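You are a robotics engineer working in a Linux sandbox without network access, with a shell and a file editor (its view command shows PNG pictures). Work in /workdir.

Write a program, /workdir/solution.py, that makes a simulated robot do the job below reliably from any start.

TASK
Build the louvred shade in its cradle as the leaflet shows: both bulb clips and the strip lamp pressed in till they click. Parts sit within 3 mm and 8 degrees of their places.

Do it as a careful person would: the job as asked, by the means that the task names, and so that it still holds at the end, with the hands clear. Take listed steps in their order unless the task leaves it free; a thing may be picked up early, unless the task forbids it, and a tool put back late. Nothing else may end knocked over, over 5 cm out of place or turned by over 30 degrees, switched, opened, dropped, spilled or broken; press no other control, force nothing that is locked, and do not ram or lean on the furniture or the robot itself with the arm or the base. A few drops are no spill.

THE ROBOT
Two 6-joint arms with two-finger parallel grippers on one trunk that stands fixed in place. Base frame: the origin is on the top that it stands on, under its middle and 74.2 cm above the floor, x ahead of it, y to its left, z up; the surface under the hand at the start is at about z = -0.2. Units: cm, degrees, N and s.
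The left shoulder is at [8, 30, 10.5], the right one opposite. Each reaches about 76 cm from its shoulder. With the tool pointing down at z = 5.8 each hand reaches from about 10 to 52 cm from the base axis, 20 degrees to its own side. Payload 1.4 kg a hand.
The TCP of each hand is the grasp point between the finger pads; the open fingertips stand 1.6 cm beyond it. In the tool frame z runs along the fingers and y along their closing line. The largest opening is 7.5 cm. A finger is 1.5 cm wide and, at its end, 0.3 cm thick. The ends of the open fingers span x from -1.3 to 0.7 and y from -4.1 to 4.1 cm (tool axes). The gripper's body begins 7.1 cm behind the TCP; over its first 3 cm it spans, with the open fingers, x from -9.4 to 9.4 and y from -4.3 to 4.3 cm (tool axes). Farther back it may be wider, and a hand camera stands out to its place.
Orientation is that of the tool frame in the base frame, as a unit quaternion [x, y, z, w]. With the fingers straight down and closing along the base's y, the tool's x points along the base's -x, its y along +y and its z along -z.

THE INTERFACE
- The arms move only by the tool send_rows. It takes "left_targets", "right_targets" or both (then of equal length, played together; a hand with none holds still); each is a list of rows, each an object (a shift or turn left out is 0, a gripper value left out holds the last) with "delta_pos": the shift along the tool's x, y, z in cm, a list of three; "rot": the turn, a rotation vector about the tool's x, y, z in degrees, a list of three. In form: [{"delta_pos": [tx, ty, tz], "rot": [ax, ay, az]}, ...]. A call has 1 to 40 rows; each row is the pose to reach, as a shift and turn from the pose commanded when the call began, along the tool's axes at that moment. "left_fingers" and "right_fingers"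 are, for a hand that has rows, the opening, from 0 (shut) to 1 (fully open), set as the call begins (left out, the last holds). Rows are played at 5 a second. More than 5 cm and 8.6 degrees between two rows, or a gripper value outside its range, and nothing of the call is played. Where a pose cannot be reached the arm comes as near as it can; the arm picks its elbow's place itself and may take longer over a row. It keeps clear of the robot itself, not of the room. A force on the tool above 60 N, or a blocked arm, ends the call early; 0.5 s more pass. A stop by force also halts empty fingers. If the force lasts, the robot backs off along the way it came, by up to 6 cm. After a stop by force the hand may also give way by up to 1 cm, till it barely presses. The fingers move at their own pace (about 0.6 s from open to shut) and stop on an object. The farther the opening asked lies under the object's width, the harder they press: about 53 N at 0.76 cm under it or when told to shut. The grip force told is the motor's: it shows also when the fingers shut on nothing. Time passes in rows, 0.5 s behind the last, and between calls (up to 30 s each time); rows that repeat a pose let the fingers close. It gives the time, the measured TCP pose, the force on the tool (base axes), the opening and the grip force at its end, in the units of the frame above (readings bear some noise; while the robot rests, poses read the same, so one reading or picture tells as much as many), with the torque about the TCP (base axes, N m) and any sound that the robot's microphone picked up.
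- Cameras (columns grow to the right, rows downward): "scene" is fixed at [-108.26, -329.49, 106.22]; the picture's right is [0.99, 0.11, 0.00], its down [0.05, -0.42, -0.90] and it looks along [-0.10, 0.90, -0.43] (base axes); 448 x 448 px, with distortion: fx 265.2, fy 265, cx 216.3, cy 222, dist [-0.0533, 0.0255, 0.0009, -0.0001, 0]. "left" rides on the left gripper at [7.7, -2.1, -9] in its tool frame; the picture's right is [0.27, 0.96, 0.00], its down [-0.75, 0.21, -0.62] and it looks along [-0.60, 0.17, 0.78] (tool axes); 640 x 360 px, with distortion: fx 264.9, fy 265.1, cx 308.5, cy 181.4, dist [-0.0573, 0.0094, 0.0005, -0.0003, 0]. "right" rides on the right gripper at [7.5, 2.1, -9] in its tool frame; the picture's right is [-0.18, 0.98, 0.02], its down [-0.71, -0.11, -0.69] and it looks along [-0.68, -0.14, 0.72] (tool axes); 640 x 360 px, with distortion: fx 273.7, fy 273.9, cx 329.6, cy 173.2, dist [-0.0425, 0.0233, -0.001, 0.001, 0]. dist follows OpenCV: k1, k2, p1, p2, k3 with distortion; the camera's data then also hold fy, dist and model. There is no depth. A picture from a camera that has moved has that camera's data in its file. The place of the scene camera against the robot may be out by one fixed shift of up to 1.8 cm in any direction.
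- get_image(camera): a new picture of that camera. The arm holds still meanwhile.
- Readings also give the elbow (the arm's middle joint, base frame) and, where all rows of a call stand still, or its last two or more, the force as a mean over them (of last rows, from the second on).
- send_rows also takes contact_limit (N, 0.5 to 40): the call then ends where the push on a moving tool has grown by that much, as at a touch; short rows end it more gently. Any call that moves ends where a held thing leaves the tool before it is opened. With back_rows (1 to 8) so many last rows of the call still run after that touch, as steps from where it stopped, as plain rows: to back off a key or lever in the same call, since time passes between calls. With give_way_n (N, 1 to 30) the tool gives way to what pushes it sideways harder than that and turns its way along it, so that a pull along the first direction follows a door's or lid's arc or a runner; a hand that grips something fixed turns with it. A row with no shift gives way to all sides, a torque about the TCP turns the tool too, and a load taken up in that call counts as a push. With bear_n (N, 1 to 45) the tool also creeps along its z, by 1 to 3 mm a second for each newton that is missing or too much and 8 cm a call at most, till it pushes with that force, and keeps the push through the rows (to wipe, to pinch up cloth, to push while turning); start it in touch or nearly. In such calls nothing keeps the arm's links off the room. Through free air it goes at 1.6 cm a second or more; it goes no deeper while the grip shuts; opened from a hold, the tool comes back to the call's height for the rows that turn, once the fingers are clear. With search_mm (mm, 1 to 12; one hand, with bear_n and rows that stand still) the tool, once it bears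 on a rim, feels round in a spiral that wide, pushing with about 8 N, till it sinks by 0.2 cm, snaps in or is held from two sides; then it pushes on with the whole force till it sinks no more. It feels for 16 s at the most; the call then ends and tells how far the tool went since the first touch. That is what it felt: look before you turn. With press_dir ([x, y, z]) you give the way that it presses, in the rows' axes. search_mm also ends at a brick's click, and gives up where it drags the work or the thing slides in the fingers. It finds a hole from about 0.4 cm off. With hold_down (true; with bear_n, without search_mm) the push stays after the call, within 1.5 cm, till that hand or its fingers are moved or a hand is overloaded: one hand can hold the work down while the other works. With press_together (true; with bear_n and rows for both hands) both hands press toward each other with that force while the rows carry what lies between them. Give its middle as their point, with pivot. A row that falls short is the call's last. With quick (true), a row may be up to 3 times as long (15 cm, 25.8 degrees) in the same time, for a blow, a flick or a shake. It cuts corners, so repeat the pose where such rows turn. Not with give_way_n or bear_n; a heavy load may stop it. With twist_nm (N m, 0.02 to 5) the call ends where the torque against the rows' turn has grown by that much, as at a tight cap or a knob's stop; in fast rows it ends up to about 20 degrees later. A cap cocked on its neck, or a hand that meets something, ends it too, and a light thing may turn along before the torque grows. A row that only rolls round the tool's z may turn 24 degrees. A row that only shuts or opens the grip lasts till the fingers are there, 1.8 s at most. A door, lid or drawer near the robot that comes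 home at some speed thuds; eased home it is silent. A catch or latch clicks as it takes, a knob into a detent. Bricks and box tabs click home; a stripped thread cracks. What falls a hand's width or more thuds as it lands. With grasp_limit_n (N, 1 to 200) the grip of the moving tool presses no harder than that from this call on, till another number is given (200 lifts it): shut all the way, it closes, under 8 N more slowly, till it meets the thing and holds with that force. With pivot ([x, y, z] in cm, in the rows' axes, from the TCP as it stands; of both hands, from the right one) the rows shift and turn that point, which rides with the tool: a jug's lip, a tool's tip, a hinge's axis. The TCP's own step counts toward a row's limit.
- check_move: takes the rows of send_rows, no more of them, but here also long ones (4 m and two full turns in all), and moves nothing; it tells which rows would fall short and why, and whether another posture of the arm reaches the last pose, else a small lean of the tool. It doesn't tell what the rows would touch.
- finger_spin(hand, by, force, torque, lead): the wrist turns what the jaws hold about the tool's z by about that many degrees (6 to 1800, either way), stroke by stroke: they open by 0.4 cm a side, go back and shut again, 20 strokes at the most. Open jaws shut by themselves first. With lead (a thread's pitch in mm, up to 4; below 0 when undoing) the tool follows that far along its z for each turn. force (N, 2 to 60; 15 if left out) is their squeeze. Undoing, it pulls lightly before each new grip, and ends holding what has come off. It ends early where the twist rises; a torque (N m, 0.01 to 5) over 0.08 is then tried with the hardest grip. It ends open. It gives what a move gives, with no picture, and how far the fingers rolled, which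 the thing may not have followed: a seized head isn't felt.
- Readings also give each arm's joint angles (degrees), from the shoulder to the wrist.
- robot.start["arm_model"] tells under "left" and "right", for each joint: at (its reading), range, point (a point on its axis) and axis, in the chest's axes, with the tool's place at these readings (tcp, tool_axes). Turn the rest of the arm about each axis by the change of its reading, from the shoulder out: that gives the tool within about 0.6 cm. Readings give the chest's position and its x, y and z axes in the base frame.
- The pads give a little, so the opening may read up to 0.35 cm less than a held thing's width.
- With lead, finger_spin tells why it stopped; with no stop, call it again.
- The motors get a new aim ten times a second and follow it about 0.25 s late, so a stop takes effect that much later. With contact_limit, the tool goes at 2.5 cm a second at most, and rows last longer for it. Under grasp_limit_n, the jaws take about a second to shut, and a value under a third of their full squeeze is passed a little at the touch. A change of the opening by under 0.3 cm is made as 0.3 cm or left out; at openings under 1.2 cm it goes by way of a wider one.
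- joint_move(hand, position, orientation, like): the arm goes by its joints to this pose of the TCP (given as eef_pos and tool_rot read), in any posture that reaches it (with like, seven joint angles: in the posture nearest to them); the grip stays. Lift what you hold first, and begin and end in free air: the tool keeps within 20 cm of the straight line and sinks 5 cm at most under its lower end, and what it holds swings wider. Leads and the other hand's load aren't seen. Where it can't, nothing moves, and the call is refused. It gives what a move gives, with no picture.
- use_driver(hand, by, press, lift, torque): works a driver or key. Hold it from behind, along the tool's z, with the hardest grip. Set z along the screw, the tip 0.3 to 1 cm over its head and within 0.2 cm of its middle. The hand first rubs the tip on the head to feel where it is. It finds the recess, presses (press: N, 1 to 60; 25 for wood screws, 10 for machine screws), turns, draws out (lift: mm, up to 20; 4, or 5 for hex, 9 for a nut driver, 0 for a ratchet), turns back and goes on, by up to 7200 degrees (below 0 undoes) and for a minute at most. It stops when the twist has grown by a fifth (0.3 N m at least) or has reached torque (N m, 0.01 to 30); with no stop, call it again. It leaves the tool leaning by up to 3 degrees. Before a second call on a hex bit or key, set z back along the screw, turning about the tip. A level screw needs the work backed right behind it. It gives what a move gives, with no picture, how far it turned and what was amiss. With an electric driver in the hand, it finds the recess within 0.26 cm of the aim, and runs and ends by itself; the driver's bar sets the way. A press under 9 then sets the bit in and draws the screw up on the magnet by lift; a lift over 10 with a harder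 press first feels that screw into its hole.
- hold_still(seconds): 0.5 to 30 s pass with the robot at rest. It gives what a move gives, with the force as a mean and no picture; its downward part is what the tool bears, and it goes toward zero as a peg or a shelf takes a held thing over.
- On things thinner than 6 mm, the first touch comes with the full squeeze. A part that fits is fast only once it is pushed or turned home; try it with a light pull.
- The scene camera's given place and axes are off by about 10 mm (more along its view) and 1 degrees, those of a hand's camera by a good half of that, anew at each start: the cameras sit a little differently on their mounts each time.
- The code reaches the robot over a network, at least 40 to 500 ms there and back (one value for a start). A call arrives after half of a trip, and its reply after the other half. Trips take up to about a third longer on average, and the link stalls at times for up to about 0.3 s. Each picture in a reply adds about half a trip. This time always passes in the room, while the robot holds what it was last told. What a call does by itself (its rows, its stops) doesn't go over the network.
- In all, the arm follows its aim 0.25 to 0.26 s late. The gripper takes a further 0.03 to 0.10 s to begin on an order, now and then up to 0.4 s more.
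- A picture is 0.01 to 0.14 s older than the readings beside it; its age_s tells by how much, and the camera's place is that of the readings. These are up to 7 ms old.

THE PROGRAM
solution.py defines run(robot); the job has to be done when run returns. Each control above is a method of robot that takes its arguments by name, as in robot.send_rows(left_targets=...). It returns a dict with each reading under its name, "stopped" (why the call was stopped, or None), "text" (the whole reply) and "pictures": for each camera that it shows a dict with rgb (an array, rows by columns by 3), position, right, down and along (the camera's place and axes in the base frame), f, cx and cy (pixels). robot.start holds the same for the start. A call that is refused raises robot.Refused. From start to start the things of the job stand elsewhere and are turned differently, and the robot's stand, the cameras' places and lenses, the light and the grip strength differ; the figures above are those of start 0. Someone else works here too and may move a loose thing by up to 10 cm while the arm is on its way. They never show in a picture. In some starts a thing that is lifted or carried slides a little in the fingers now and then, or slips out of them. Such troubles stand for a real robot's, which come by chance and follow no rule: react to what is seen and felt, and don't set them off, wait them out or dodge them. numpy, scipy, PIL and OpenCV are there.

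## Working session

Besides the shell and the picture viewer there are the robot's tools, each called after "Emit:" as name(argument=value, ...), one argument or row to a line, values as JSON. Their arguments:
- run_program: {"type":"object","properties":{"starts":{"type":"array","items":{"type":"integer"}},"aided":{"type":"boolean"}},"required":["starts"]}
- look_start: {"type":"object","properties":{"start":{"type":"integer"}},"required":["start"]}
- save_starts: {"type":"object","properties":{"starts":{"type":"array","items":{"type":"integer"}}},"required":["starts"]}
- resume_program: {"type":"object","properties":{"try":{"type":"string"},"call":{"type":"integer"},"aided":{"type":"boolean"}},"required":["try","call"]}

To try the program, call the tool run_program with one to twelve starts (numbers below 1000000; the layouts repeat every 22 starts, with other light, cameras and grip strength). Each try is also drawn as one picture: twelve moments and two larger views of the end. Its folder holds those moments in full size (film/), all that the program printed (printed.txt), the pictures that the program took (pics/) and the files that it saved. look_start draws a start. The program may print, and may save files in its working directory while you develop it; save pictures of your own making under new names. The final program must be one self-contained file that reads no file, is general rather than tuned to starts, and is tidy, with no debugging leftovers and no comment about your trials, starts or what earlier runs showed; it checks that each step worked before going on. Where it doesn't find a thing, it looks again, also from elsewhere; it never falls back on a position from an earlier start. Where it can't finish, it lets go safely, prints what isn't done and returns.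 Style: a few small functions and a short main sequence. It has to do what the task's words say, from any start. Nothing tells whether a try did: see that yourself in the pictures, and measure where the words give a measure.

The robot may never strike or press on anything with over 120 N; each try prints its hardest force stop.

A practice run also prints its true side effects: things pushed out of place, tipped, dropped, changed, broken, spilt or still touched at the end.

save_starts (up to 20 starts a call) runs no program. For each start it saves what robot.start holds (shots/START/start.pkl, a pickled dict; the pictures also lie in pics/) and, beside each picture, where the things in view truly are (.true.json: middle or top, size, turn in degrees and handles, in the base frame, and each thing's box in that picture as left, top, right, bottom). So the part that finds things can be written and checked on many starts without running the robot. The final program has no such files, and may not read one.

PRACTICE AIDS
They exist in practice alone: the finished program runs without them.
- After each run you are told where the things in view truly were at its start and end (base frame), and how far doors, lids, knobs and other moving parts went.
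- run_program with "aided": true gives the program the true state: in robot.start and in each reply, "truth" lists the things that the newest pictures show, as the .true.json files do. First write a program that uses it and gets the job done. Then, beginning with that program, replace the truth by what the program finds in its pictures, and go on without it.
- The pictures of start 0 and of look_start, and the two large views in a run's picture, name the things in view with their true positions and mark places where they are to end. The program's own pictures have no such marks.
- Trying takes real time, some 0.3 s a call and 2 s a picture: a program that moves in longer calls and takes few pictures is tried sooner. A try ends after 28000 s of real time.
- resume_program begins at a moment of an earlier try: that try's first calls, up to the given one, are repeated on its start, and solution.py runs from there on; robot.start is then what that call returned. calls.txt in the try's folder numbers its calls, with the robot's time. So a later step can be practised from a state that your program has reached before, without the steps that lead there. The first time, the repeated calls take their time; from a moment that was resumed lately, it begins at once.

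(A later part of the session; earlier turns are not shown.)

```bash
cd /workdir && cat src/k_plan.py src/c_parts.py
```

```text
# ---------------------------------------------------------------- choosing grips

# take: the tool's pose against the part before the fingers shut.
Plan = collections.namedtuple('Plan', 'cost arm grip take opening goal')


def strain(arm, tools, rise, least):
    """The cost of holding the tool at poses, with the least room for the joints, and of lifting it by rise."""
    (q, _), (room, above) = arm.solve(np.array([tools, shift(z=rise) @ tools]))
    cost = 150 / np.maximum(np.minimum(room, above + 10), 6) + 3 * np.maximum(6 - room, 0) - np.minimum(above, 0)
    cost += 1.5 * np.maximum(q[:, 2] - 143, 0)    # a tightly folded arm may meet its own base
    cost += sum(20 * np.exp(-np.sum(((tools - T) / [0.6, 0.6, 0.6, 7]) ** 2, (1, 2))) for T in arm.snags)
    return np.where((room > least) & (above > -9), cost, np.inf)


def pick_room(space, T, width, slack):
    """The cost of the lack of room for taking something at the tool pose T, and the best opening."""
    path, room = space.arm.solve(np.array([shift(z=0.2) @ T, shift(z=0.8) @ T @ shift(z=-0.8), approach(T)]))
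    costs = []
    for extra, risk in ((2, 0), (1.2, 3), (0.7, 12)):
        opening = min(width + extra, FULL_GAP)
        free = space.clearances(path, opening)[:5].min(1)
        fingers, rest = free[:2].min(), free[2:].min()
        cost = risk + 40 * max(0.4 - fingers, 0) + 15 * (ELBOW_ROOM - rest) + 150 * max(-fingers, 0)
        costs.append((cost if min(fingers - 0.03, rest - 0.4) > -slack and room.min() > -12 else np.inf, opening))
        if fingers > 0.35 or rest <= 0.4 - slack:
            break
    return min(costs)


def place_room(space, T, width, slack):
    free = space.clearances(space.arm.solve(np.array([T, approach(T)]))[0], width + 0.2)
    fingers, rest = free[:2, 0].min(), free[2:5].min()
    cost = 150 * max(0.2 - fingers, 0) + 15 * (ELBOW_ROOM - rest)
    return cost if min(fingers + 0.06, rest - 0.4) > -slack else np.inf


def best_plan(arms, part, T, goals, rise, slack, held=None, effort=40):
    """The cheapest way to take the part at T and hold it at one of the goals, given as (cost, pose); or None.

    held is the plan by which the part is in a hand already; slack is by how much the fingers may brush things.
    """
    world, options, picks, best = arms[0].world, [], {}, None
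    grips = [Grip(scaled(g.pose, world.scale), g.width * world.scale, g.cost) for g in part.kind.grips]
    if held:
        arms, grips = [held.arm], [held.grip._replace(pose=inv(T) @ held.arm.tool)]
        picks[held.arm, 0] = 0, held.opening
    holds, spaces = np.array([g.pose for g in grips]), {arm: Space(arm, but=part) for arm in arms}
    fees, targets = map(np.array, zip(*goals))
    for arm in arms:
        outmost = np.vstack([HAND[0].corners, apply(world.mount(arm.side), CAMERA.corners)])
        taking = [0] if held else strain(arm, T @ holds, 3, -5 * (part.shape.radius < 8)) + [g.cost for g in grips]
        for i in np.nonzero(np.isfinite(taking) & ((T @ holds)[:, 2, 2] < -0.55))[0]:
            tools = targets @ holds[i]
            lean = np.degrees(np.arccos(np.clip(-tools[:, 2, 2], -1, 1)))
            js = np.nonzero((lean < 56) & ((tools[:, 2, :3] @ outmost.T).min(1) + tools[:, 2, 3] > 0.5))[0]
            swing = abs(arm.solve(tools[js])[0] - arm.solve(T @ holds[i])[0]).max(1)
            costs = taking[i] + strain(arm, tools[js], rise, 3) + lean[js] / 5 + swing / 30 + fees[js]
            options += [(cost, arm, i, j) for cost, j in zip(costs, js) if cost < np.inf]
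    for cost, arm, i, j in sorted(options, key=lambda o: o[0]):
        if best and (cost > best.cost or effort < 0):
            break
        if (arm, i) not in picks:
            picks[arm, i] = pick_room(spaces[arm], T @ holds[i], grips[i].width, slack)
        cost += picks[arm, i][0]
        if cost < (best.cost if best else np.inf):
            cost, effort = cost + place_room(spaces[arm], goals[j][1] @ holds[i], grips[i].width, slack), effort - 1
            if cost < (best.cost if best else np.inf):
                best = Plan(cost, arm, grips[i], inv(world.pose(part)) @ T @ holds[i], picks[arm, i][1], goals[j][1])
    return best


def meeting_places(part):
    """Poses, as (cost, pose), in which one hand can hold a plate out aslant to the other."""
    return [(abs(yaw) / 10, shift(x, 0, 19) @ turn('z', yaw + side) @ turn('y', 45) @ pose(-part.shape.middle) @ twin)
            for x in (22, 28) for side in (-90, 90) for yaw in (-30, 0, 30) for twin in part.kind.twins]


def free_spots(space, part, points):
    """Those of the points on the table that are near the part and leave room for it, as (cost, point)."""
    room = space.around(CLIP.shape, np.array([pose(p) for p in points]), 7)
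    cost = 2 * (7 - room) + norm(points - space.arm.world.middle(part)) / 6
    return [(cost[i], points[i]) for i in np.argsort(cost)[:40] if room[i] > min(part.shape.radius, 5)]


def resting_places(arms, part, points, rests):
    """Poses, as (cost, pose), in which the part can be set down in one of the rests, given as (cost, pose)."""
    space = Space(arms[0], but=part, alone=True)
    places = [(a + b, pose(point) @ turn('z', yaw) @ scaled(rest, space.arm.world.scale))
              for a, point in free_spots(space, part, points) for b, rest in rests for yaw in range(0, 360, 30)]
    if part.shape.radius < 5 or not places:
        return places
    room = space.around(part.shape, np.array([T for _, T in places]), 1)
    return [place for place, free in zip(places, room) if free >= 1]


# ---------------------------------------------------------------- the kit at scale 1, and the robot's body

PIN_X, CHEEK_X, LOUVRE_XS = 11.0, 13.11, (-8, -4.8, -1.6, 1.6, 4.8, 8)
RIM, SLOT_FLOOR, PIN_TOP = 5.58, 4.37, 1.52


def trough_shape():
    """A floor with two pins, two bends, and two walls whose rims are slotted for the plates."""
    arc = [(np.sin(a), np.cos(a)) for a in np.radians(np.arange(0, 91, 18))]
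    bend = [slab((-14, 14), [(1.85 + r * s, 2.35 - r * c) for s, c in pair for r in (2.35, 2.05)])
            for pair in zip(arc, arc[1:])]
    wall = (3.9, 4.2)
    teeth = [box(xs, wall, (SLOT_FLOOR, RIM))
             for xs in ((-1.435, 1.435), (1.765, 4.635), (4.965, 7.835), (8.165, 12.645), (13.575, 14))]
    pin = np.vstack([circle(PIN_X, 0, z, r) for z, r in ((0.3, 0.29), (1.2, 0.29), (PIN_TOP, 0.17))])
    return Shape([box((-14, 14), (-1.85, 1.85), (0, 0.3)), *mirrored('xy', *teeth[1:]), *mirrored('x', pin),
                  *mirrored('y', *bend, box((-14, 14), wall, (2.35, SLOT_FLOOR)), teeth[0])])


def cradle_shape():
    """A board with four posts and two end stops."""
    post = slab((7.42, 9.59), [(4.31, 1.03), (5.59, 1.03), (5.59, 4.47), (4.59, 4.47), (4.31, 3.93)])
    stop = slab((-2.38, 2.38), [(14.12, 1.03), (15.2, 1.03), (15.2, 3.07), (14.4, 3.07), (14.12, 2.52)])
    return Shape([box((-15.2, 15.2), (-5.59, 5.59), (0, 1.03)), *mirrored('xy', post),
                  *mirrored('x', stop[:, [1, 0, 2]])],
                 [circle(x, y, 1.03, 0.315) for x in (-12.52, 0, 12.52) for y in (-4.6, 4.6)])


def plate(thickness, *halves):
    """An upright plate made of the given half outlines and their mirror images."""
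    return Shape([np.vstack(mirrored('y', slab((-thickness / 2, thickness / 2), half))) for half in halves])


def finger_shape(direction):
    cuts = [box(xs, ys, [z]) * [1, direction, 1] for z, xs, ys in (
        (1.35, (-0.58, 0.59), (-0.05, 0.28)), (-1.27, (-2.98, 0.6), (0.09, 0.75)),
        (-4.95, (-6.35, 0.6), (0.3, 2.29)), (-5, (-8.8, 0.6), (0.4, 2.3)), (-7.1, (-9.2, 0.6), (0.4, 2.5)))]
    return Shape([np.vstack(cuts[:2]), np.vstack(cuts[1:3])], plain=[np.vstack(cuts[2:])])


def pinches(point, axis, width, depth, tilts, cost=0):
    """Grips that close along an axis of a part, with the fingertips reaching depth beyond the point."""
    upright = {'x': turn('z', 90), 'y': np.eye(4), 'z': turn('z', 90) @ turn('x', 90)}[axis]
    return [Grip(pose(point) @ upright @ turn('y', 180 + tilt) @ turn('z', flip) @ shift(z=depth - FINGER_TIP),
                 width, cost + (abs(tilt) if len(tilts) < 12 else 0) / 3) for tilt in tilts for flip in (0, 180)]


def plate_grips(thickness, height, aside):
    """Grips by the faces, for fitting a plate, and by the edges, aside from the middle, for one that lies flat."""
    faces = [g for y in (0, -1.5, 1.5) for g in pinches((0, y, height - 1), 'x', thickness, 1, LEANING, 14 * abs(y))]
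    edges = [g for y in (-aside, aside) for g in pinches((0, y, height / 2), 'z', height, thickness / 3, LEANING)]
    return faces + [g._replace(pose=turn('z', yaw) @ g.pose, cost=3 * g.cost) for g in edges for yaw in (0, 180)]


Grip = collections.namedtuple('Grip', 'pose width cost')


class Kind:
    """A sort of thing: its shape and colour, how it may lie, how it is gripped, and turns that leave it the same."""

    def __init__(self, name, shape, warmth=(), lightness=(0, 9), rests=(), grips=(), rolls=(0,)):
        self.name, self.shape, self.warmth, self.lightness, self.grips = name, shape, warmth, lightness, grips
        self.rests = [lying(shape, T) for T in (np.eye(4), *rests)]
        self.twins = [turn('z', yaw) @ turn('x', roll) for yaw in (0, 180) for roll in rolls]


FINGER_TIP = 1.4
LEANING, ALL_ROUND = range(-40, 41, 10), range(-180, 180, 10)
ON_A_FACE = turn('y', 90), turn('y', -90)
NEUTRAL, WARM = (-0.09, 0.1), (0.05, 1)

TROUGH = Kind('trough', trough_shape(), WARM,
              grips=[g for y in (-4.05, 4.05) for g in pinches((0, y, RIM - 1), 'y', 0.3, 1.4, LEANING)])
REFLECTOR = Kind('reflector', Shape(
    [box((-12.4, 12.4), (-1.6, 1.6), (0, 0.1)),
     *mirrored('y', slab((-9.5, 9.5), [(1.6, 0), (2.49, 1.26), (2.39, 1.32), (1.53, 0.1)]))],
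    mirrored('x', circle(PIN_X, 0, 0.1, 0.35))), NEUTRAL, (1.2, 9),
    grips=[g._replace(cost=g.cost + 3 * abs(x * np.sign(g.pose[0, 0]) - 6))
           for x in (-6, 0, 6) for g in pinches((x, 0, 1.26), 'y', 4.98, 0.5, LEANING)])
CLIP = Kind('clip', Shape(
    [box((-0.88, 0.88), (-1.38, 1.38), (0, 1.32)), *mirrored('y', box((-0.88, 0.88), (0.7, 1.38), (1.32, 2.87)))],
    step=0.1), NEUTRAL, (0.1, 2.2), [turn('y', 90), turn('x', 90), turn('x', 180)],
    pinches((0, 0, 1.6), 'y', 2.76, 0.45, ALL_ROUND, 5) + pinches((0, 0, 1.6), 'y', 2.76, 0.7, (-10, 0, 10))
    + pinches((0, 0, 0.8), 'x', 1.76, 0.45, ALL_ROUND, 25)
    + [g for y in (-0.9, 0.9) for g in pinches((0, y, 1.43), 'z', 2.87, 0.45, ALL_ROUND, 30)])
LAMP = Kind('lamp', Shape([rod((-9.8, 0.8), (-9.43, 1.25), (9.43, 1.25), (9.8, 0.8)),
                           *mirrored('x', rod((9.8, 0.6), (11.57, 0.6)))]), NEUTRAL, (1.2, 9),
            [turn('y', 4), turn('y', 8)],
            [Grip(turn('x', roll) @ g.pose, g.width, g.cost + abs(roll) / 8) for roll in LEANING
             for x in (-3.5, 0, 3.5) for g in pinches((x, 0, 0), 'y', 2.5, 0.85 - abs(roll) / 90, LEANING, 7 * abs(x))],
            range(-50, 51, 10))
LAMP.rests.append(shift(z=2.2))
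CHEEK = Kind('cheek', plate(0.78, [(4.68, 4.02), (4.68, 5.92), (4.05, 6.55)],
                            [(1.87, 0), (2.82, 0.25), (3.52, 0.95), (3.77, 1.9), (3.77, 4.02)]), WARM,
             rests=ON_A_FACE, grips=plate_grips(0.78, 6.55, 1.6))
LOUVRE = Kind('louvre', plate(0.2, [(4.68, 0.42), (4.68, 2.58), (4.4, 2.86)], [(3.63, 0), (3.83, 0.42)]), WARM,
              rests=ON_A_FACE, grips=plate_grips(0.2, 2.86, 2.5))
CRADLE = Kind('cradle', cradle_shape(), WARM)
RACK = Kind('rack', Shape([box((-12, 12), (-4, 4), (0, 0.4)), *mirrored('y', box((-12, 12), (2.5, 3.5), (0.4, 1.6)))]))
RACK_SLOTS = {CHEEK: (-10.5, 10.5), LOUVRE: (-7.5, -4.5, -1.5, 1.5, 4.5, 7.5)}
FULL_RACK = Kind('rack', Shape(RACK.shape.solids + [solid + [x, 0, 0.41] for kind, xs in RACK_SLOTS.items()
                                                    for x in xs for solid in kind.shape.solids]), WARM)
PACKET = Kind('packet', Shape([box((-5, 5), (-2.4, 2.4), (0, 2.8))]), (-1, -0.13), rests=[turn('x', 90), turn('y', 90)])
# Things to keep off: the row of easels before the back wall, a side wall, the mast with the arms' feet, a parked arm.
EASEL = Kind('easel', Shape([], plain=[box((-90, 90), (19, 60), (0, 90))] + [
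    slab(xs, [(0.3, 0), (19, 26), (60, 0)]) for xs in ((-90, -44), (-23.5, 23.5), (44, 90))]))
WALL = Kind('wall', Shape([], plain=[box((0, 40), (-90, 90), (0, 90))]))
FEET = Kind('feet', Shape([], plain=[
    column(-1.75, 0, 7.3, 10), column(-1.75, 0, 6.3, 70),
    *mirrored('y', box((1.5, 11), (18.5, 41.5), (0, 2)), column(6, 30, 6, 16))]))
IDLE_ARM = Shape([], plain=[box((-16, 28), (-7.5, 7.5), (0, 45))])
HAND = {1: finger_shape(1), -1: finger_shape(-1),
        0: Shape([], plain=[box((-9.4, 0.6), (-5, 5), (-8.8, -6.3)), box((-8.5, -1.5), (-3, 3), (-20, -8.8))])}
WRIST_MOTOR = Shape([], plain=[box((-9.7, 3.5), (-3.5, 3.5), (-3.5, 10.8))])
LOWER_ARM = Shape([], plain=[box((-3, 3), (-3, 3), (-3, 25))])
CAMERA = Shape([], plain=[box((-1.4, 1.4), (-1.4, 1.4), (-2.4, 0.6))])
```

```bash
cd /workdir && cat src/l_job.py | head -330
```

```text
# ---------------------------------------------------------------- the job

SURVEY = [(10, -5, 105, 72, 0, 0), (22, -5, 105, 58, 15, 35), (55, 0, 100, 72, 0, 55), (45, -10, 118, 55, -15, 0),
          (35, 5, 95, 75, 20, -35), (75, 8, 88, 85, 38, -90), (55, 12, 84, 80, 30, -80), (35, 6, 90, 85, 38, -100),
          (30, -18, 116, 85, 38, -90), (60, -18, 122, 80, 45, -90), (0, -20, 118, 85, -38, 90),
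          (30, -15, 113, 85, -45, 90), (48, 10, 86, 85, -38, 80), (27, 14, 82, 78, -30, 105), (3, 8, 88, 85, -38, 90)]
FIXED = np.full(6, 0.001)
# How a held part may have crept or slipped, with z along the line of sight. The pads keep it in their plane.
IN_HAND = np.array([[0.1, 0.015, 0.02, 0.12, 1.5, 0.7], [0.4, 0.015, 0.25, 0.12, 8, 0.7]])
SEATED = np.array([0.1, 0.1, 0.05, 0.5, 0.3, 0.4])
TOLERANCE = 0.25

# x, z: a part's place in what carries it. clear, entry, release: the heights above that place at which it
# is clear of everything, has to be lined up, and is let go. dip: how far below the entry it is tried.
# play: the shifts and the turn that the entry allows. clicks: whether it snaps in.
Seat = collections.namedtuple('Seat', 'kind x z clear entry release dip play clicks')
SEATS = [Seat(TROUGH, 0, 1.03, 5, 2.6, 0, 0.8, (0.3, 0.3, 1.5), False),
         Seat(REFLECTOR, 0, 0.3, 6.5, 1.22, 0.75, 0.65, (0.15, 0.15, 0.7), False),
         *[Seat(CLIP, x, 0.4, 6.5, 1.12, 0, 0.8, (0.13, 0.13, 3), True) for x in (-PIN_X, PIN_X)],
         Seat(LAMP, 0, 2.35, 5.8, 1.55, 0, 0.9, (0.25, 0.25, 1.2), True),
         *[Seat(CHEEK, x, 0.4, 6.3, 1.2, 0, 0.85, (0.08, 0.15, 1), False) for x in (-CHEEK_X, CHEEK_X)],
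         *[Seat(LOUVRE, x, 3.9, 4, 1.2, 0, 0.85, (0.065, 0.15, 0.9), False) for x in LOUVRE_XS]]
# Moves that end in the seat: their cost in all, and the kind of goal and the plan of the first.
Way = collections.namedtuple('Way', 'cost stage plan')


def grid(xs, ys, step):
    return box(np.arange(*xs, step), np.arange(*ys, step), [0])


def other_than(goals, T, distance):
    """Those of the goals that lie farther than the distance from the pose T, where 1 cm counts as 4 degrees."""
    return [(cost, G) for cost, G in goals if np.linalg.norm((G - T) * [41, 41, 41, 4]) > distance]


def alike(things, *kinds):
    return [thing for thing in things if thing.kind in kinds]


class Bench:
    """The robot at its bench: what it knows, and how it finds things."""

    def __init__(self, robot):
        self.robot, self.world = robot, World()
        self.arms = [Arm(robot, self.world, side) for side in SIDES]
        self.arms[1].other, self.arms[0].other = self.arms
        self.cradle, self.rack, self.packet = (self.world.add(kind) for kind in (CRADLE, FULL_RACK, PACKET))
        self.parts = [self.world.add(seat.kind) for seat in SEATS]
        self.trough, self.packet.size = self.parts[0], 1
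        self.area, self.spots, self.fitted = grid((12, 56), (-50, 70), 4), None, []

    def fix(self, kind, T):
        body = self.world.add(kind)
        body.size = 1
        self.world.put(body, None, T, FIXED)
        return body

    def look_round(self):
        """Takes pictures with each hand in postures that exercise all its joints."""
        views = [View(side, self.robot.start['pictures'][side], self.world.postures) for side in SIDES]
        for arm in self.arms:
            arm.settle()
            arm.follow([arm.rest])
        for arm in self.arms:
            for i, q in enumerate(SURVEY):
                arm.follow([arm.mirror(q)], gap=FULL_GAP if i < 2 else 3 if i < 4 else 0)
                views.append(arm.look())
            arm.follow([arm.rest])
            arm.model = views[-1]
        return views

    def survey(self):
        """Calibrates the arms and finds the cradle, the room's limits and the parts."""
        world, views = self.world, self.look_round()
        overlaps = calibrate(world, self.arms, views)
        easel = self.fix(EASEL, easel_pose(world, overlaps))
        self.fix(FEET, np.eye(4))
        self.find_cradle(views)
        self.mark_out(easel, overlaps)
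        self.face_cradle()
        views = scan(self.arms, self.area, views, 10)
        chart = self.chart(views, self.area, CRADLE)
        if not self.find(self.rack, views, chart):
            self.seek(self.rack)
        self.unpack_rack(views)
        for body in alike(self.parts, TROUGH, REFLECTOR, LAMP) + [self.packet]:
            self.find(body, views, chart)
        chart = self.chart(views, self.area, CLIP)
        for body in alike(self.parts, CLIP):
            if self.find(body, views, chart) < CERTAIN:
                with contextlib.suppress(Trouble):
                    self.seek(body)

    def chart(self, views, points, kind):
        border = kind.shape.radius / 2 + 3
        return Chart(self.world, views, points.min(0)[:2] - border, points.max(0)[:2] + border,
                     0.3 if kind.shape.radius > 8 else 0.17)

    def find(self, body, views, chart, least=FOUND, hints=(), tumbled=False):
        """Locates the body in the chart. Gives its likeness, or 0 if that is not above least."""
        world, spread = self.world, FLAT if body is self.rack else LOOSE
        guesses = chart.search(body.shape, body.kind.rests, (0.94, 1, 1.06) if body.size else [world.scale])
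        found = choose(world, body, views, [(T, 1) for T in hints] + guesses, spread, least, 7 + len(hints))
        if tumbled and not found:
            guesses = chart.search(body.shape, perches(body.kind), [world.scale])
            found = choose(world, body, views, guesses, TUMBLED, least, 60)
        if found and body.kind is CLIP:    # it looks much the same when turned by quarters
            middle = pose(body.shape.middle * world.scale)
            guesses = [(world.pose(body) @ middle @ turn('x', roll) @ inv(middle), 1) for roll in (90, 180, 270)]
            found = choose(world, body, views, guesses, spread, found) or found
        if found and body in self.parts and lies_flat(world, body):
            world.put(body, None, laid_flat(world, body, world.pose(body)), FLAT)
            world.fit(best_views(world, views, body, 7), [body])
        return found

    def find_cradle(self, views):
        """The cradle gives the kit's scale and the table's height."""
        world, heights = self.world, [shift(z=LEVEL * i) for i in range(-7, 4)]
        for _ in range(3):
            guesses = self.chart(views, self.area, CRADLE).search(CRADLE.shape, heights, (0.94, 0.98, 1.02, 1.06))
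            world.x[0] = guesses[0][1]
            if choose(world, self.cradle, views, guesses, FLAT + [0, 0, 1, 0, 0, 0], FOUND):
                world.ground(self.cradle)
                return world.fit(views, [self.cradle])
            views += scan(self.arms, grid((20, 45), (-20, 36), 4), [], 6)
        raise Trouble('the cradle is not to be seen')

    def mark_out(self, easel, overlaps):
        """Sets the bounds of the work, from the cradle and the leaflet behind it."""
        world, T = self.world, self.world.pose(self.cradle)
        T = T if T[:3, 1] @ world.pose(easel)[:3, 1] > 0 else T @ turn('z', 180)
        yaw = untwist(T if T[:3, 1] @ world.pose(easel)[:3, 1] > 0.99 else world.pose(easel))[5]
        world.put(easel, None, easel_pose(world, overlaps, [yaw], T[:3, 3]), FIXED)
        self.fix(WALL, T @ turn('z', 180) @ shift(x=54))
        area = apply(T, grid((-40, 41), (-30, 27), 4))
        reach = np.min([norm(area - arm.chain.base) for arm in self.arms], 0)
        outside = EASEL.shape.distances(apply(inv(world.pose(easel)), area)).min(1) > 0.5
        self.area, self.spots = area[(area[:, 0] > 6) & (reach < 56) & outside], apply(T, grid((-33, 22), (-21, 5), 3))
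        log('cradle', untwist(T), world.scale, untwist(inv(T) @ world.pose(easel)))

    def face_cradle(self):
        """Turns the wrists in the arms' resting postures so that an idle camera sees the work from the side."""
        world = self.world
        points = apply(world.pose(self.cradle), box(range(-16, 17, 4), (-6, 0, 6), (2, 7, 12)))
        for arm in self.arms:
            options = [arm.mirror([*PARK[:3], 70, 0, roll]) for roll in range(-100, 101, 10)]
            cameras = world.base(arm.side) @ np.array([arm.chain.tool(q) for q in options]) @ world.mount(arm.side)
            arm.rest = options[np.sum(sightings(arm.model, arm.model.edges.free, cameras, points) ** 0.2, 1).argmax()]

    def unpack_rack(self, views):
        """Takes the plates to stand in the rack's slots, unless they are clearly seen to stick out of them."""
        world = self.world
        self.rack.shape = RACK.shape
        for kind, xs in RACK_SLOTS.items():
            for part, x in zip(alike(self.parts, kind), xs):
                T = world.pose(self.rack) @ scaled(shift(x, 0, 0.41), world.scale)
                world.put(part, None, T, [0.1, 0.2, 0.05, 1, 3, 1], T)
        for part in alike(self.parts, *RACK_SLOTS):
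            choose(world, part, views, [(world.pose(part) @ T, 1) for T in (np.eye(4), *slides(part))], LOOSE, CERTAIN)

    def make_room(self):
        """Moves aside the loose parts that the seated trough would hem in."""
        for part, seat in zip(self.parts, SEATS):
            fitting = Fitting(self, part, seat)
            if part.kind in (REFLECTOR, CLIP, LAMP) and not fitting.lost and fitting.is_hemmed_in():
                fitting.persist(aside=True)

    def fit(self, kind):
        """Fits the parts of one kind, each in the seat that suits it best. Toppled plates wait for the others."""
        options = [[Fitting(self, part, seat) for part in alike(self.parts, kind)] for seat in alike(SEATS, kind)]
        efforts = [[fitting.effort() ** 2 for fitting in row] for row in options]
        fittings = [options[i][j] for i, j in zip(*linear_sum_assignment(efforts))]
        for may_wait, fitting in itertools.product((True, False), fittings):
            if fitting not in self.fitted:
                fitting.run(may_wait)

    def inspect(self):
        """Looks the shade over and refits any plate that later work has disturbed."""
        views = self.overview()
        for fitting in [fitting for fitting in self.fitted if fitting.error(views) > TOLERANCE]:
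            if not fitting.is_seated():
                self.fitted.remove(fitting)
                if fitting.plate:
                    fitting.run()

    def withdraw(self):
        for arm in self.arms:
            with contextlib.suppress(Trouble, self.robot.Refused):
                park(arm)

    def report(self):
        done = [fitting.part for fitting in self.fitted]
        left = [part.kind.name for part in self.parts if part not in done]
        print('Not fitted: ' + ', '.join(left) if left else 'The shade is built.')

    def overview(self):
        points = apply(self.world.pose(self.cradle), grid((-14, 15), (-4, 5), 4) + [0, 0, 4])
        return scan(self.arms, points, [], 4)

    def seek(self, part, radii=(11, 20), hints=()):
        """Looks for a part within the radii of where it was, then all over the bench. hints are poses to try first."""
        world, regions, views = self.world, [(self.area, FOUND, False)], []
        last = None if part.home is None else world.pose(part)
        if last is not None:
            hints, middle = [T @ S for T in (last, *hints) for S in (np.eye(4), *slides(part))], world.middle(part)
            regions[:0] = [(middle * [1, 1, 0] + grid((-r, r + 1), (-r, r + 1), r / 3), CERTAIN, r < 15) for r in radii]
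        part.parent = part.home = None
        for points, least, tumbled in regions:
            views = scan(self.arms, points, views, 8 if least > FOUND else 20)
            if views and self.find(part, views, self.chart(views, points, part.kind), least, hints, tumbled):
                return
        if last is not None:
            world.put(part, None, last, LOOSE)
        raise Trouble(f'the {part.kind.name} is not to be seen')


class Fitting:
    """Brings one part to its seat, whatever state it is in."""

    def __init__(self, bench, part, seat):
        self.bench, self.world, self.arms, self.part, self.seat = bench, bench.world, bench.arms, part, seat
        self.base = bench.cradle if part is bench.trough else bench.trough
        self.twin, self.plan, self.lost, self.balked = np.eye(4), None, part.home is None, False
        self.random, self.searches, self.slack, self.plate = np.random.default_rng(0), 0, 0, part.kind in RACK_SLOTS
        self.sources, self.stops = [], []    # where the part has been taken up, and where passed on

    @property
    def arm(self):
        return self.plan.arm

    def place(self, height=0., offset=np.zeros(6)):
        """The part's pose at a height above its seat."""
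        at = shift(self.seat.x, 0, self.seat.z + height)
        return self.world.pose(self.base) @ scaled(at, self.world.scale) @ twist(offset) @ self.twin

    def miss(self):
        """The part's shift and turn from its seat, along the trough's axes."""
        return untwist(self.twin @ inv(self.place()) @ self.world.pose(self.part) @ inv(self.twin))

    def offset(self):
        """The shift of the part's middle from its seat, whichever way round it is."""
        return apply(inv(self.place()), self.world.middle(self.part)) - self.part.shape.middle * self.world.scale

    def tool_for(self, T):
        return T @ inv(self.world.pose(self.part)) @ self.arm.tool

    def run(self, may_wait=False):
        """Fits the part. If that fails, it is set down."""
        try:
            if self.persist(may_wait=may_wait):
                self.bench.fitted.append(self)
            elif not may_wait:
                raise Trouble(f'the {self.part.kind.name} would not go in')
        finally:
            if self.part.parent in SIDES:
                self.persist(aside=True)

    def persist(self, aside=False, may_wait=False):
        """Tries again and again to fit the part, or only to move it aside. Tells whether it worked."""
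        for arm in self.arms:
            arm.snags.clear()
        for _ in range(24):
            if may_wait and not (self.lost or self.part.parent) and is_toppled(self.world, self.part):
                break
            try:
                if self.advance(aside):
                    return True
            except (Trouble, self.bench.robot.Refused) as trouble:
                print(f'{self.part.kind.name}: {trouble}')
                log_trouble(trouble)
                self.recover()
        return False

    def recover(self):
        """Notes where it went wrong, and gets a hand that has lost or missed the part clear of it."""
        for arm in self.arms:
            arm.snags.append(arm.tool)
        if self.part.parent in SIDES and not self.holds():
            self.let_go(None)
            self.lost = True

    def holds(self):
        width = self.plan.grip.width
        return self.arm.squeeze > 10 and max(width / 3, width - 0.7) < self.arm.gap < width + 0.15

    def advance(self, aside):
        """Finds the part, or takes it and fits it or passes it on for a better grip. Tells whether that was all."""
        if self.lost:
            self.search([] if aside else [self.place()])
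            return not (aside or self.seat.clicks) and norm(self.offset()) < 0.6 and self.is_seated()
        if self.part.parent not in SIDES:
            self.decide(aside)
            self.grasp()
            self.lift()
        stage = self.decide(aside or self.balked, self.plan)
        if stage:
            self.stops.append(self.plan.goal)
            (self.hand_over if self.plate and stage == 1 else self.set_down)(self.plan.goal)
            return aside
        self.insert()
        self.let_go(self.base)
        if not self.is_seated():
            raise Trouble('it is not in its seat')
        return True

    def search(self, hints):
        """Looks for the part. Every third search goes all over the bench, lest a look-alike nearby hold the work up."""
        self.searches += 1
        self.bench.seek(self.part, (11, 20) if self.searches % 3 else (), hints + self.sources[-1:])
        self.lost = self.balked = False

    def goals(self, stage):
        """Where the part may go, as (cost, pose).

        Stage 0: into its seat. 1: upright on the table, or for a plate into the other hand. 2: any way up on the table.
        """
        kind = self.part.kind
        if stage == 0:
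            home = self.place(self.seat.release) @ inv(self.twin)
            return [(40 * abs(twin[2, 1]), home @ twin) for twin in kind.twins]
        rests = [(50 * (rest[2, 2] < -0.5), rest) for rest in kind.rests[:1 if kind is LAMP or stage == 1 else None]]
        if kind is CLIP:    # the hand can't turn it by a quarter, but from a lean it tips into its rest
            leans = (-25, -20, -10, 10, 20, 25) if stage == 1 else (-20, 20)
            rests += [(cost + lean ** 2 / 30, lying(kind.shape, turn(axis, lean) @ rest))
                      for cost, rest in rests for axis in 'xy' for lean in leans]
        goals = (meeting_places(self.part) if self.plate and stage == 1
                 else resting_places(self.arms, self.part, self.bench.spots, rests))
        for T in self.stops:
            goals = other_than(goals, T, 15)
        return goals
```

```bash
cd /workdir && cat src/l_job.py | tail -n +331; cat src/m_main.py
```

```text
    def effort(self):
        if self.lost:
            return 0
        plan = best_plan(self.arms, self.part, self.world.pose(self.part), self.goals(0), self.seat.clear, self.slack)
        return plan.cost if plan else 150 + norm(self.miss()[:3])

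    def way_from(self, T, stages, held=None):
        """The shortest way that brings the part from the pose T to its seat; or None."""
        for stage in range(stages):
            goals, rise, ways = self.goals(stage), 3 if stage else self.seat.clear, []
            for _ in range(8):
                plan = goals and best_plan(self.arms, self.part, T, goals, rise, self.slack, held)
                if not plan:
                    break
                if stage == 0:
                    return Way(plan.cost, 0, plan)
                rest = (self.way_over(plan, plan.goal) if self.plate and stage == 1
                        else self.way_from(laid_flat(self.world, self.part, plan.goal), stage))
                ways += [Way(plan.cost + rest.cost, stage, plan)] if rest else []
                if rest and rest.cost < 36 * (rest.stage + 1):
                    break
                goals = other_than(goals, plan.goal, 50)
            if ways:
                return min(ways, key=lambda way: way.cost)

    def way_over(self, giving, T):
        """The way to the seat for the other hand, when the part is held out in the pose T; or None."""
        with giving.arm.waiting(giving.arm.solve(T @ giving.grip.pose)[0], giving.grip.width):
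            plan = best_plan([giving.arm.other], self.part, T, self.goals(0), self.seat.clear, self.slack)
        return plan and Way(plan.cost, 0, plan)

    def way_aside(self, held=None):
        """A move to any free place, at worst back to where the part was taken up; or None.

        If need be a clip is taken askew, and the shutting fingers may turn it.
        """
        goals, middle = self.goals(2), self.world.middle(self.part)
        for skew in (0, -25, 25) if self.part.kind is CLIP and not held else (0,):
            T = pose(middle) @ turn('z', skew) @ pose(-middle) @ self.world.pose(self.part)
            plan = goals and best_plan(self.arms, self.part, T, goals, 3, self.slack, held)
            if plan and plan.opening > plan.grip.width + abs(skew) / 25:
                return Way(plan.cost, 2, plan)
        if held and self.slack:
            return Way(0, 2, held._replace(goal=self.sources[-1]))

    def is_hemmed_in(self):
        """Whether it is much easier to move the part aside now than to take it once the trough is seated."""
        world, T, start = self.world, self.world.pose(self.part), self.world.save()
        if apart(self.part.shape, (inv(world.pose(self.bench.cradle)) @ T)[None], CRADLE.shape, 6)[0] > 5:
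            return False
        world.put(self.base, None, Fitting(self.bench, self.base, SEATS[0]).place(), FIXED)
        later = self.way_from(T, 3)
        world.restore(start)
        cost = later.plan.cost if later else np.inf
        now = cost > 45 and self.way_aside()
        log('hemmed', self.part.kind.name, cost, now and now.cost)
        return now and now.cost < cost - 20

    def decide(self, aside, held=None):
        """Makes a plan, and gives the stage to which it leads."""
        way = not aside and self.way_from(self.world.pose(self.part), 3, held) or self.way_aside(held)
        self.lost = not (way or held)
        log('plan', way.stage, way.plan.arm.side, way.plan.cost, way.cost, way.plan.opening, untwist(way.plan.goal), f'cpu {_tm.process_time():.0f}') if way and (not held or way.stage) else 0
        return self.adopt(way)

    def adopt(self, way):
        if not way:
            self.slack = 0.35
            raise Trouble('there is no way to move it')
        _, stage, self.plan = way
        if stage == 0:
            self.twin = self.twin @ inv(self.place(self.seat.release)) @ self.plan.goal
        return stage

    def sight(self):
        """Looks where the part lies. Tells whether it may be there: it is seen, or hidden, or in a deep shadow."""
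        world, part, view = self.world, self.part, self.arm.look()
        spread = FLAT if lies_flat(world, part) else LOOSE / 2
        return (is_hidden(world, view, part) or track(world, [view], part, (spread, 2 * spread))
                or tint(world, [view], part)[1] < 0.45)

    def lose(self, how):
        self.lost = True
        raise Trouble(how)

    def grasp(self):
        """Looks at the part once more and grips it as planned. Fingertips that reach the table bear on it."""
        world, part, (_, arm, grip, take, opening, _) = self.world, self.part, self.plan
        park(arm.other)
        log_planned = world.pose(part) @ take
        travel(arm, arm.solve(approach(world.pose(part) @ take))[0], opening)
        if not self.sight():
            self.lose('it is not where it was')
        log('seen', untwist(inv(log_planned) @ world.pose(part) @ take))
        arm.glide(approach(world.pose(part) @ take, 2))
        self.sight()
        T = world.pose(part) @ take
        with contextlib.suppress(Trouble):
            push = 4 * (T[2, 3] + FINGER_TIP * T[2, 2] < 0.1)
            arm.glide(approach(T, 1.4), T, push=push, free=False)
            if norm(arm.tool[:3, 3] - T[:3, 3]) > 0.35:
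                arm.glide(T, push=push, free=False)
            arm.grip(0)
        if abs(take[:3, 1] @ grip.pose[:3, 1]) < 0.95 and arm.gap > grip.width + 0.5:    # taken askew, it has not turned
            grip = Grip(take, arm.gap, 0)
            self.plan = self.plan._replace(grip=grip)
        slip = untwist(inv(T) @ arm.tool)
        log('grip', slip, arm.gap, grip.width)
        world.put(part, arm.side, arm.tool @ inv(grip.pose @ twist(slip * [1, 0, 1, 0, 1, 0])), FIXED)
        if not self.holds():
            raise Trouble('the fingers missed it')
        arm.expect_load(1)
        arm.clicks = 0

    def lift(self):
        arm, T = self.arm, self.arm.tool
        self.sources.append(self.world.pose(self.part))
        arm.glide(shift(z=3) @ T)
        log('load', arm.lag[-1])
        if arm.tool[2, 3] < T[2, 3] + 1:
            self.let_go(None)
            self.lose('it is stuck')
        self.watch()

    def watch(self, beside=()):
        """Looks how the part sits in the fingers and, with the other hand too, where the things beside it are."""
        log_before = inv(self.arm.tool) @ self.world.pose(self.part)
        if not self.holds():
            raise Trouble('it has slipped out')
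        views = [self.arm.look(), *([self.arm.other.look()] if beside else [])]
        track(self.world, views, self.part, IN_HAND, self.arm.tool @ shift(z=0.7) @ turn('y', -33), beside)
        log('in hand', untwist(inv(self.arm.tool) @ self.world.pose(self.part) @ inv(log_before)), *([self.miss(), log_truth(self)] if beside else []))
        if beside and self.world.support(views, self.base) < 0.1:
            raise Trouble(f'the {self.base.kind.name} is not in its place')

    def set_down(self, T):
        """Puts the part on the table in the pose T. Shutting the fingers above it shows whether it has come along."""
        world, part, arm = self.world, self.part, self.arm
        travel(arm, arm.solve(self.tool_for(shift(z=2.5) @ T))[0])
        self.watch()
        hold = inv(arm.tool) @ world.pose(part)
        arm.glide(self.tool_for(shift(z=0.8) @ T))
        arm.glide(self.tool_for(T), push=3, free=False)
        self.let_go(None)
        world.put(part, None, laid_flat(world, part, world.pose(part)), FLAT)
        seen = self.sight()
        arm.grip(0)
        if self.holds():
            world.put(part, arm.side, arm.tool @ hold, FIXED)
            raise Trouble('it clings to a finger')
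        self.lost = not seen or self.balked or hides_its_gap(part, self.sources[-1])

    def hand_over(self, T):
        """Holds the part out in the pose T for the other hand to take. The hand that ends up empty goes away."""
        giving, giver = self.plan, self.arm
        travel(giver, giver.solve(self.tool_for(T))[0])
        self.watch()
        T = self.world.pose(self.part)
        self.adopt(self.way_over(giving, T))
        log('over', giver.q, self.arm.solve(T @ self.plan.take)[0], self.plan.cost, giving.grip.pose[1, 3], self.plan.take[1, 3])
        try:
            with giver.waiting(giver.q, giver.gap):
                self.grasp()
        except Trouble:
            self.plan, self.lost = giving, False
            self.world.put(self.part, giver.side, T, FIXED)
            raise
        finally:
            with self.arm.waiting(self.arm.q, self.arm.gap):
                self.arm.other.release(1.5)
                park(self.arm.other)

    def let_go(self, parent):
        self.world.put(self.part, parent, self.world.pose(self.part), SEATED)
        self.arm.release(0.55 if self.seat.release and parent else 1.1)

    def insert(self):
        """Brings the part over its seat and tries it there, and a little beside, until it goes home."""
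        arm, seat, beside = self.arm, self.seat, list({self.base, self.bench.cradle})
        travel(arm, arm.solve(self.tool_for(self.place(seat.clear)))[0])
        if self.base is self.bench.trough:
            self.world.loosen(self.base, SEATED, self.world.pose(self.base))
        self.watch(beside)
        arm.glide(self.tool_for(self.place(seat.clear - 1)), self.tool_for(self.place(seat.entry + 0.6)))
        for attempt in range(10):
            arm.relax()
            self.watch(beside)
            offset = np.zeros(6)
            offset[[0, 1, 5]] = self.random.uniform(-1, 1, 3) * seat.play * np.minimum(attempt / 3, (3, 1.8, 1.8))
            if self.peck(offset) and self.lower(min(0.4 + 0.15 * attempt, 0.95)):
                return
            arm.glide(self.tool_for(self.place(seat.entry + 0.6)))
        self.balked = not self.plate    # a plate would fall over if it were set down for a fresh grip
        raise Trouble('it does not go in')

    def peck(self, offset):
        """Lines the part up with the wrist alone, then dips it with the shoulder alone. Tells whether it went in."""
        arm, seat = self.arm, self.seat
        weight = 1 / np.array([*seat.play[:2], 0.05, 4, 4, seat.play[2]])
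        for trial in range(12):
            motions, need = self.motions(self.place(seat.entry, offset) @ inv(self.twin))
            left = need - motions[:, 1] * need[2] / motions[2, 1]
            if norm((left * weight)[[0, 1, 5]]) < 0.35 + trial / 30:
                break
            step = np.zeros(6)
            step[3:] = np.linalg.lstsq(motions[:, [1, 3, 4, 5]] * weight[:, None], need * weight, rcond=None)[0][1:]
            matters = abs(step) * norm(motions.T * weight)
            arm.nudge(np.clip(step, -3, 3) * (matters > min(0.2, 0.9 * matters.max())))
        log('lined', trial, left, self.miss()[2])
        arm.nudge(np.eye(6)[1] * (need[2] - seat.dip) / motions[2, 1])
        log('peck', self.miss(), log_truth(self))
        return self.miss()[2] < seat.entry * self.world.scale - seat.dip / 2

    def motions(self, goal):
        """How the joints move the part, and how it has to move to the goal: at the height at which it enters."""
        level = shift(z=self.world.scale * (RIM - self.seat.z - self.seat.entry) * self.plate)
        frame = inv(self.world.base(self.arm.side)) @ goal @ level
        motions = np.kron(np.eye(2), frame[:3, :3].T) @ self.arm.chain.screws(self.arm.q, frame[:3, 3])
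        return motions, -untwist(inv(goal @ level) @ self.world.pose(self.part) @ inv(self.twin) @ level)

    def lower(self, leeway):
        """Lowers the part that has entered, and presses it if it has to click. Tells whether it is home."""
        arm, seat = self.arm, self.seat
        with contextlib.suppress(Trouble):
            T = self.place(seat.release, self.miss() * [0.5, 0.5, 0, 0, 0, 1])
            arm.glide(self.tool_for(T), push=0 if seat.release else 3, free=False)
            log('down', self.miss(), log_truth(self))
            for push in range(8, 50, 8):
                if seat.clicks and not arm.clicks:
                    arm.play([arm.aim_for(arm.solve(self.tool_for(self.place()))[0], np.zeros(6), push)] * 3)
                    log('press', push, self.miss(), log_truth(self))
        return arm.clicks if seat.clicks else norm(self.miss()[1:3] - [0, seat.release]) < leeway

    def is_seated(self):
        """Looks whether the part is in its seat: from where the hands are, and if in doubt from several sides."""
        if self.seat.clicks or self.error([arm.look() for arm in self.arms]) < TOLERANCE / 2:
            return True
        error = self.error(self.bench.overview())
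        self.lost = error > 1
        return error < TOLERANCE

    def error(self, views):
        """How far the part is seen from its place, beyond what its seat allows. It is taken to be where it is seen."""
        world, part, plate = self.world, self.part, self.plate
        world.put(part, self.base, self.place(), FIXED)
        start, results = world.save(), []
        for spread, blurs in ((SEATED + plate * np.array([0, 0.2, 0.15, 1, 3, 0]), FINE), (LOOSE + 0.5, COARSE)):
            world.restore(start)
            world.loosen(self.base, SEATED * (self.base is self.bench.trough), world.pose(self.base))
            world.loosen(part, spread, world.pose(part))
            world.fit(views, [part, self.base], blurs)
            results.append((world.support(views, part) * 0.7 ** len(results), world.save()))
        support, state = max(results, key=lambda r: r[0])
        world.restore(state)
        off = self.offset()
        log('check', part.kind.name, len(views), np.array([r[0] for r in results]), self.twin[:3, :3] @ off, log_truth(self))
        error = norm(np.maximum(abs(off) - ([0.1, 0, 0] if plate else 0.15), 0)) if support > 0.15 else np.inf
        if error < TOLERANCE and part is not self.bench.trough:
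            world.put(part, self.base, self.place(), FIXED)
        return error


def run(robot):
    bench = Bench(robot)
    try:
        bench.survey()
        bench.make_room()
        for kind in (TROUGH, REFLECTOR, CLIP, LAMP, CHEEK, LOUVRE):
            bench.fit(kind)
        bench.inspect()
    except Exception as trouble:    # whatever it is, the hands still have to get clear
        print(f'Stopped, because {trouble}.')
        log(_tb.format_exc())
    bench.withdraw()
    bench.report()
```

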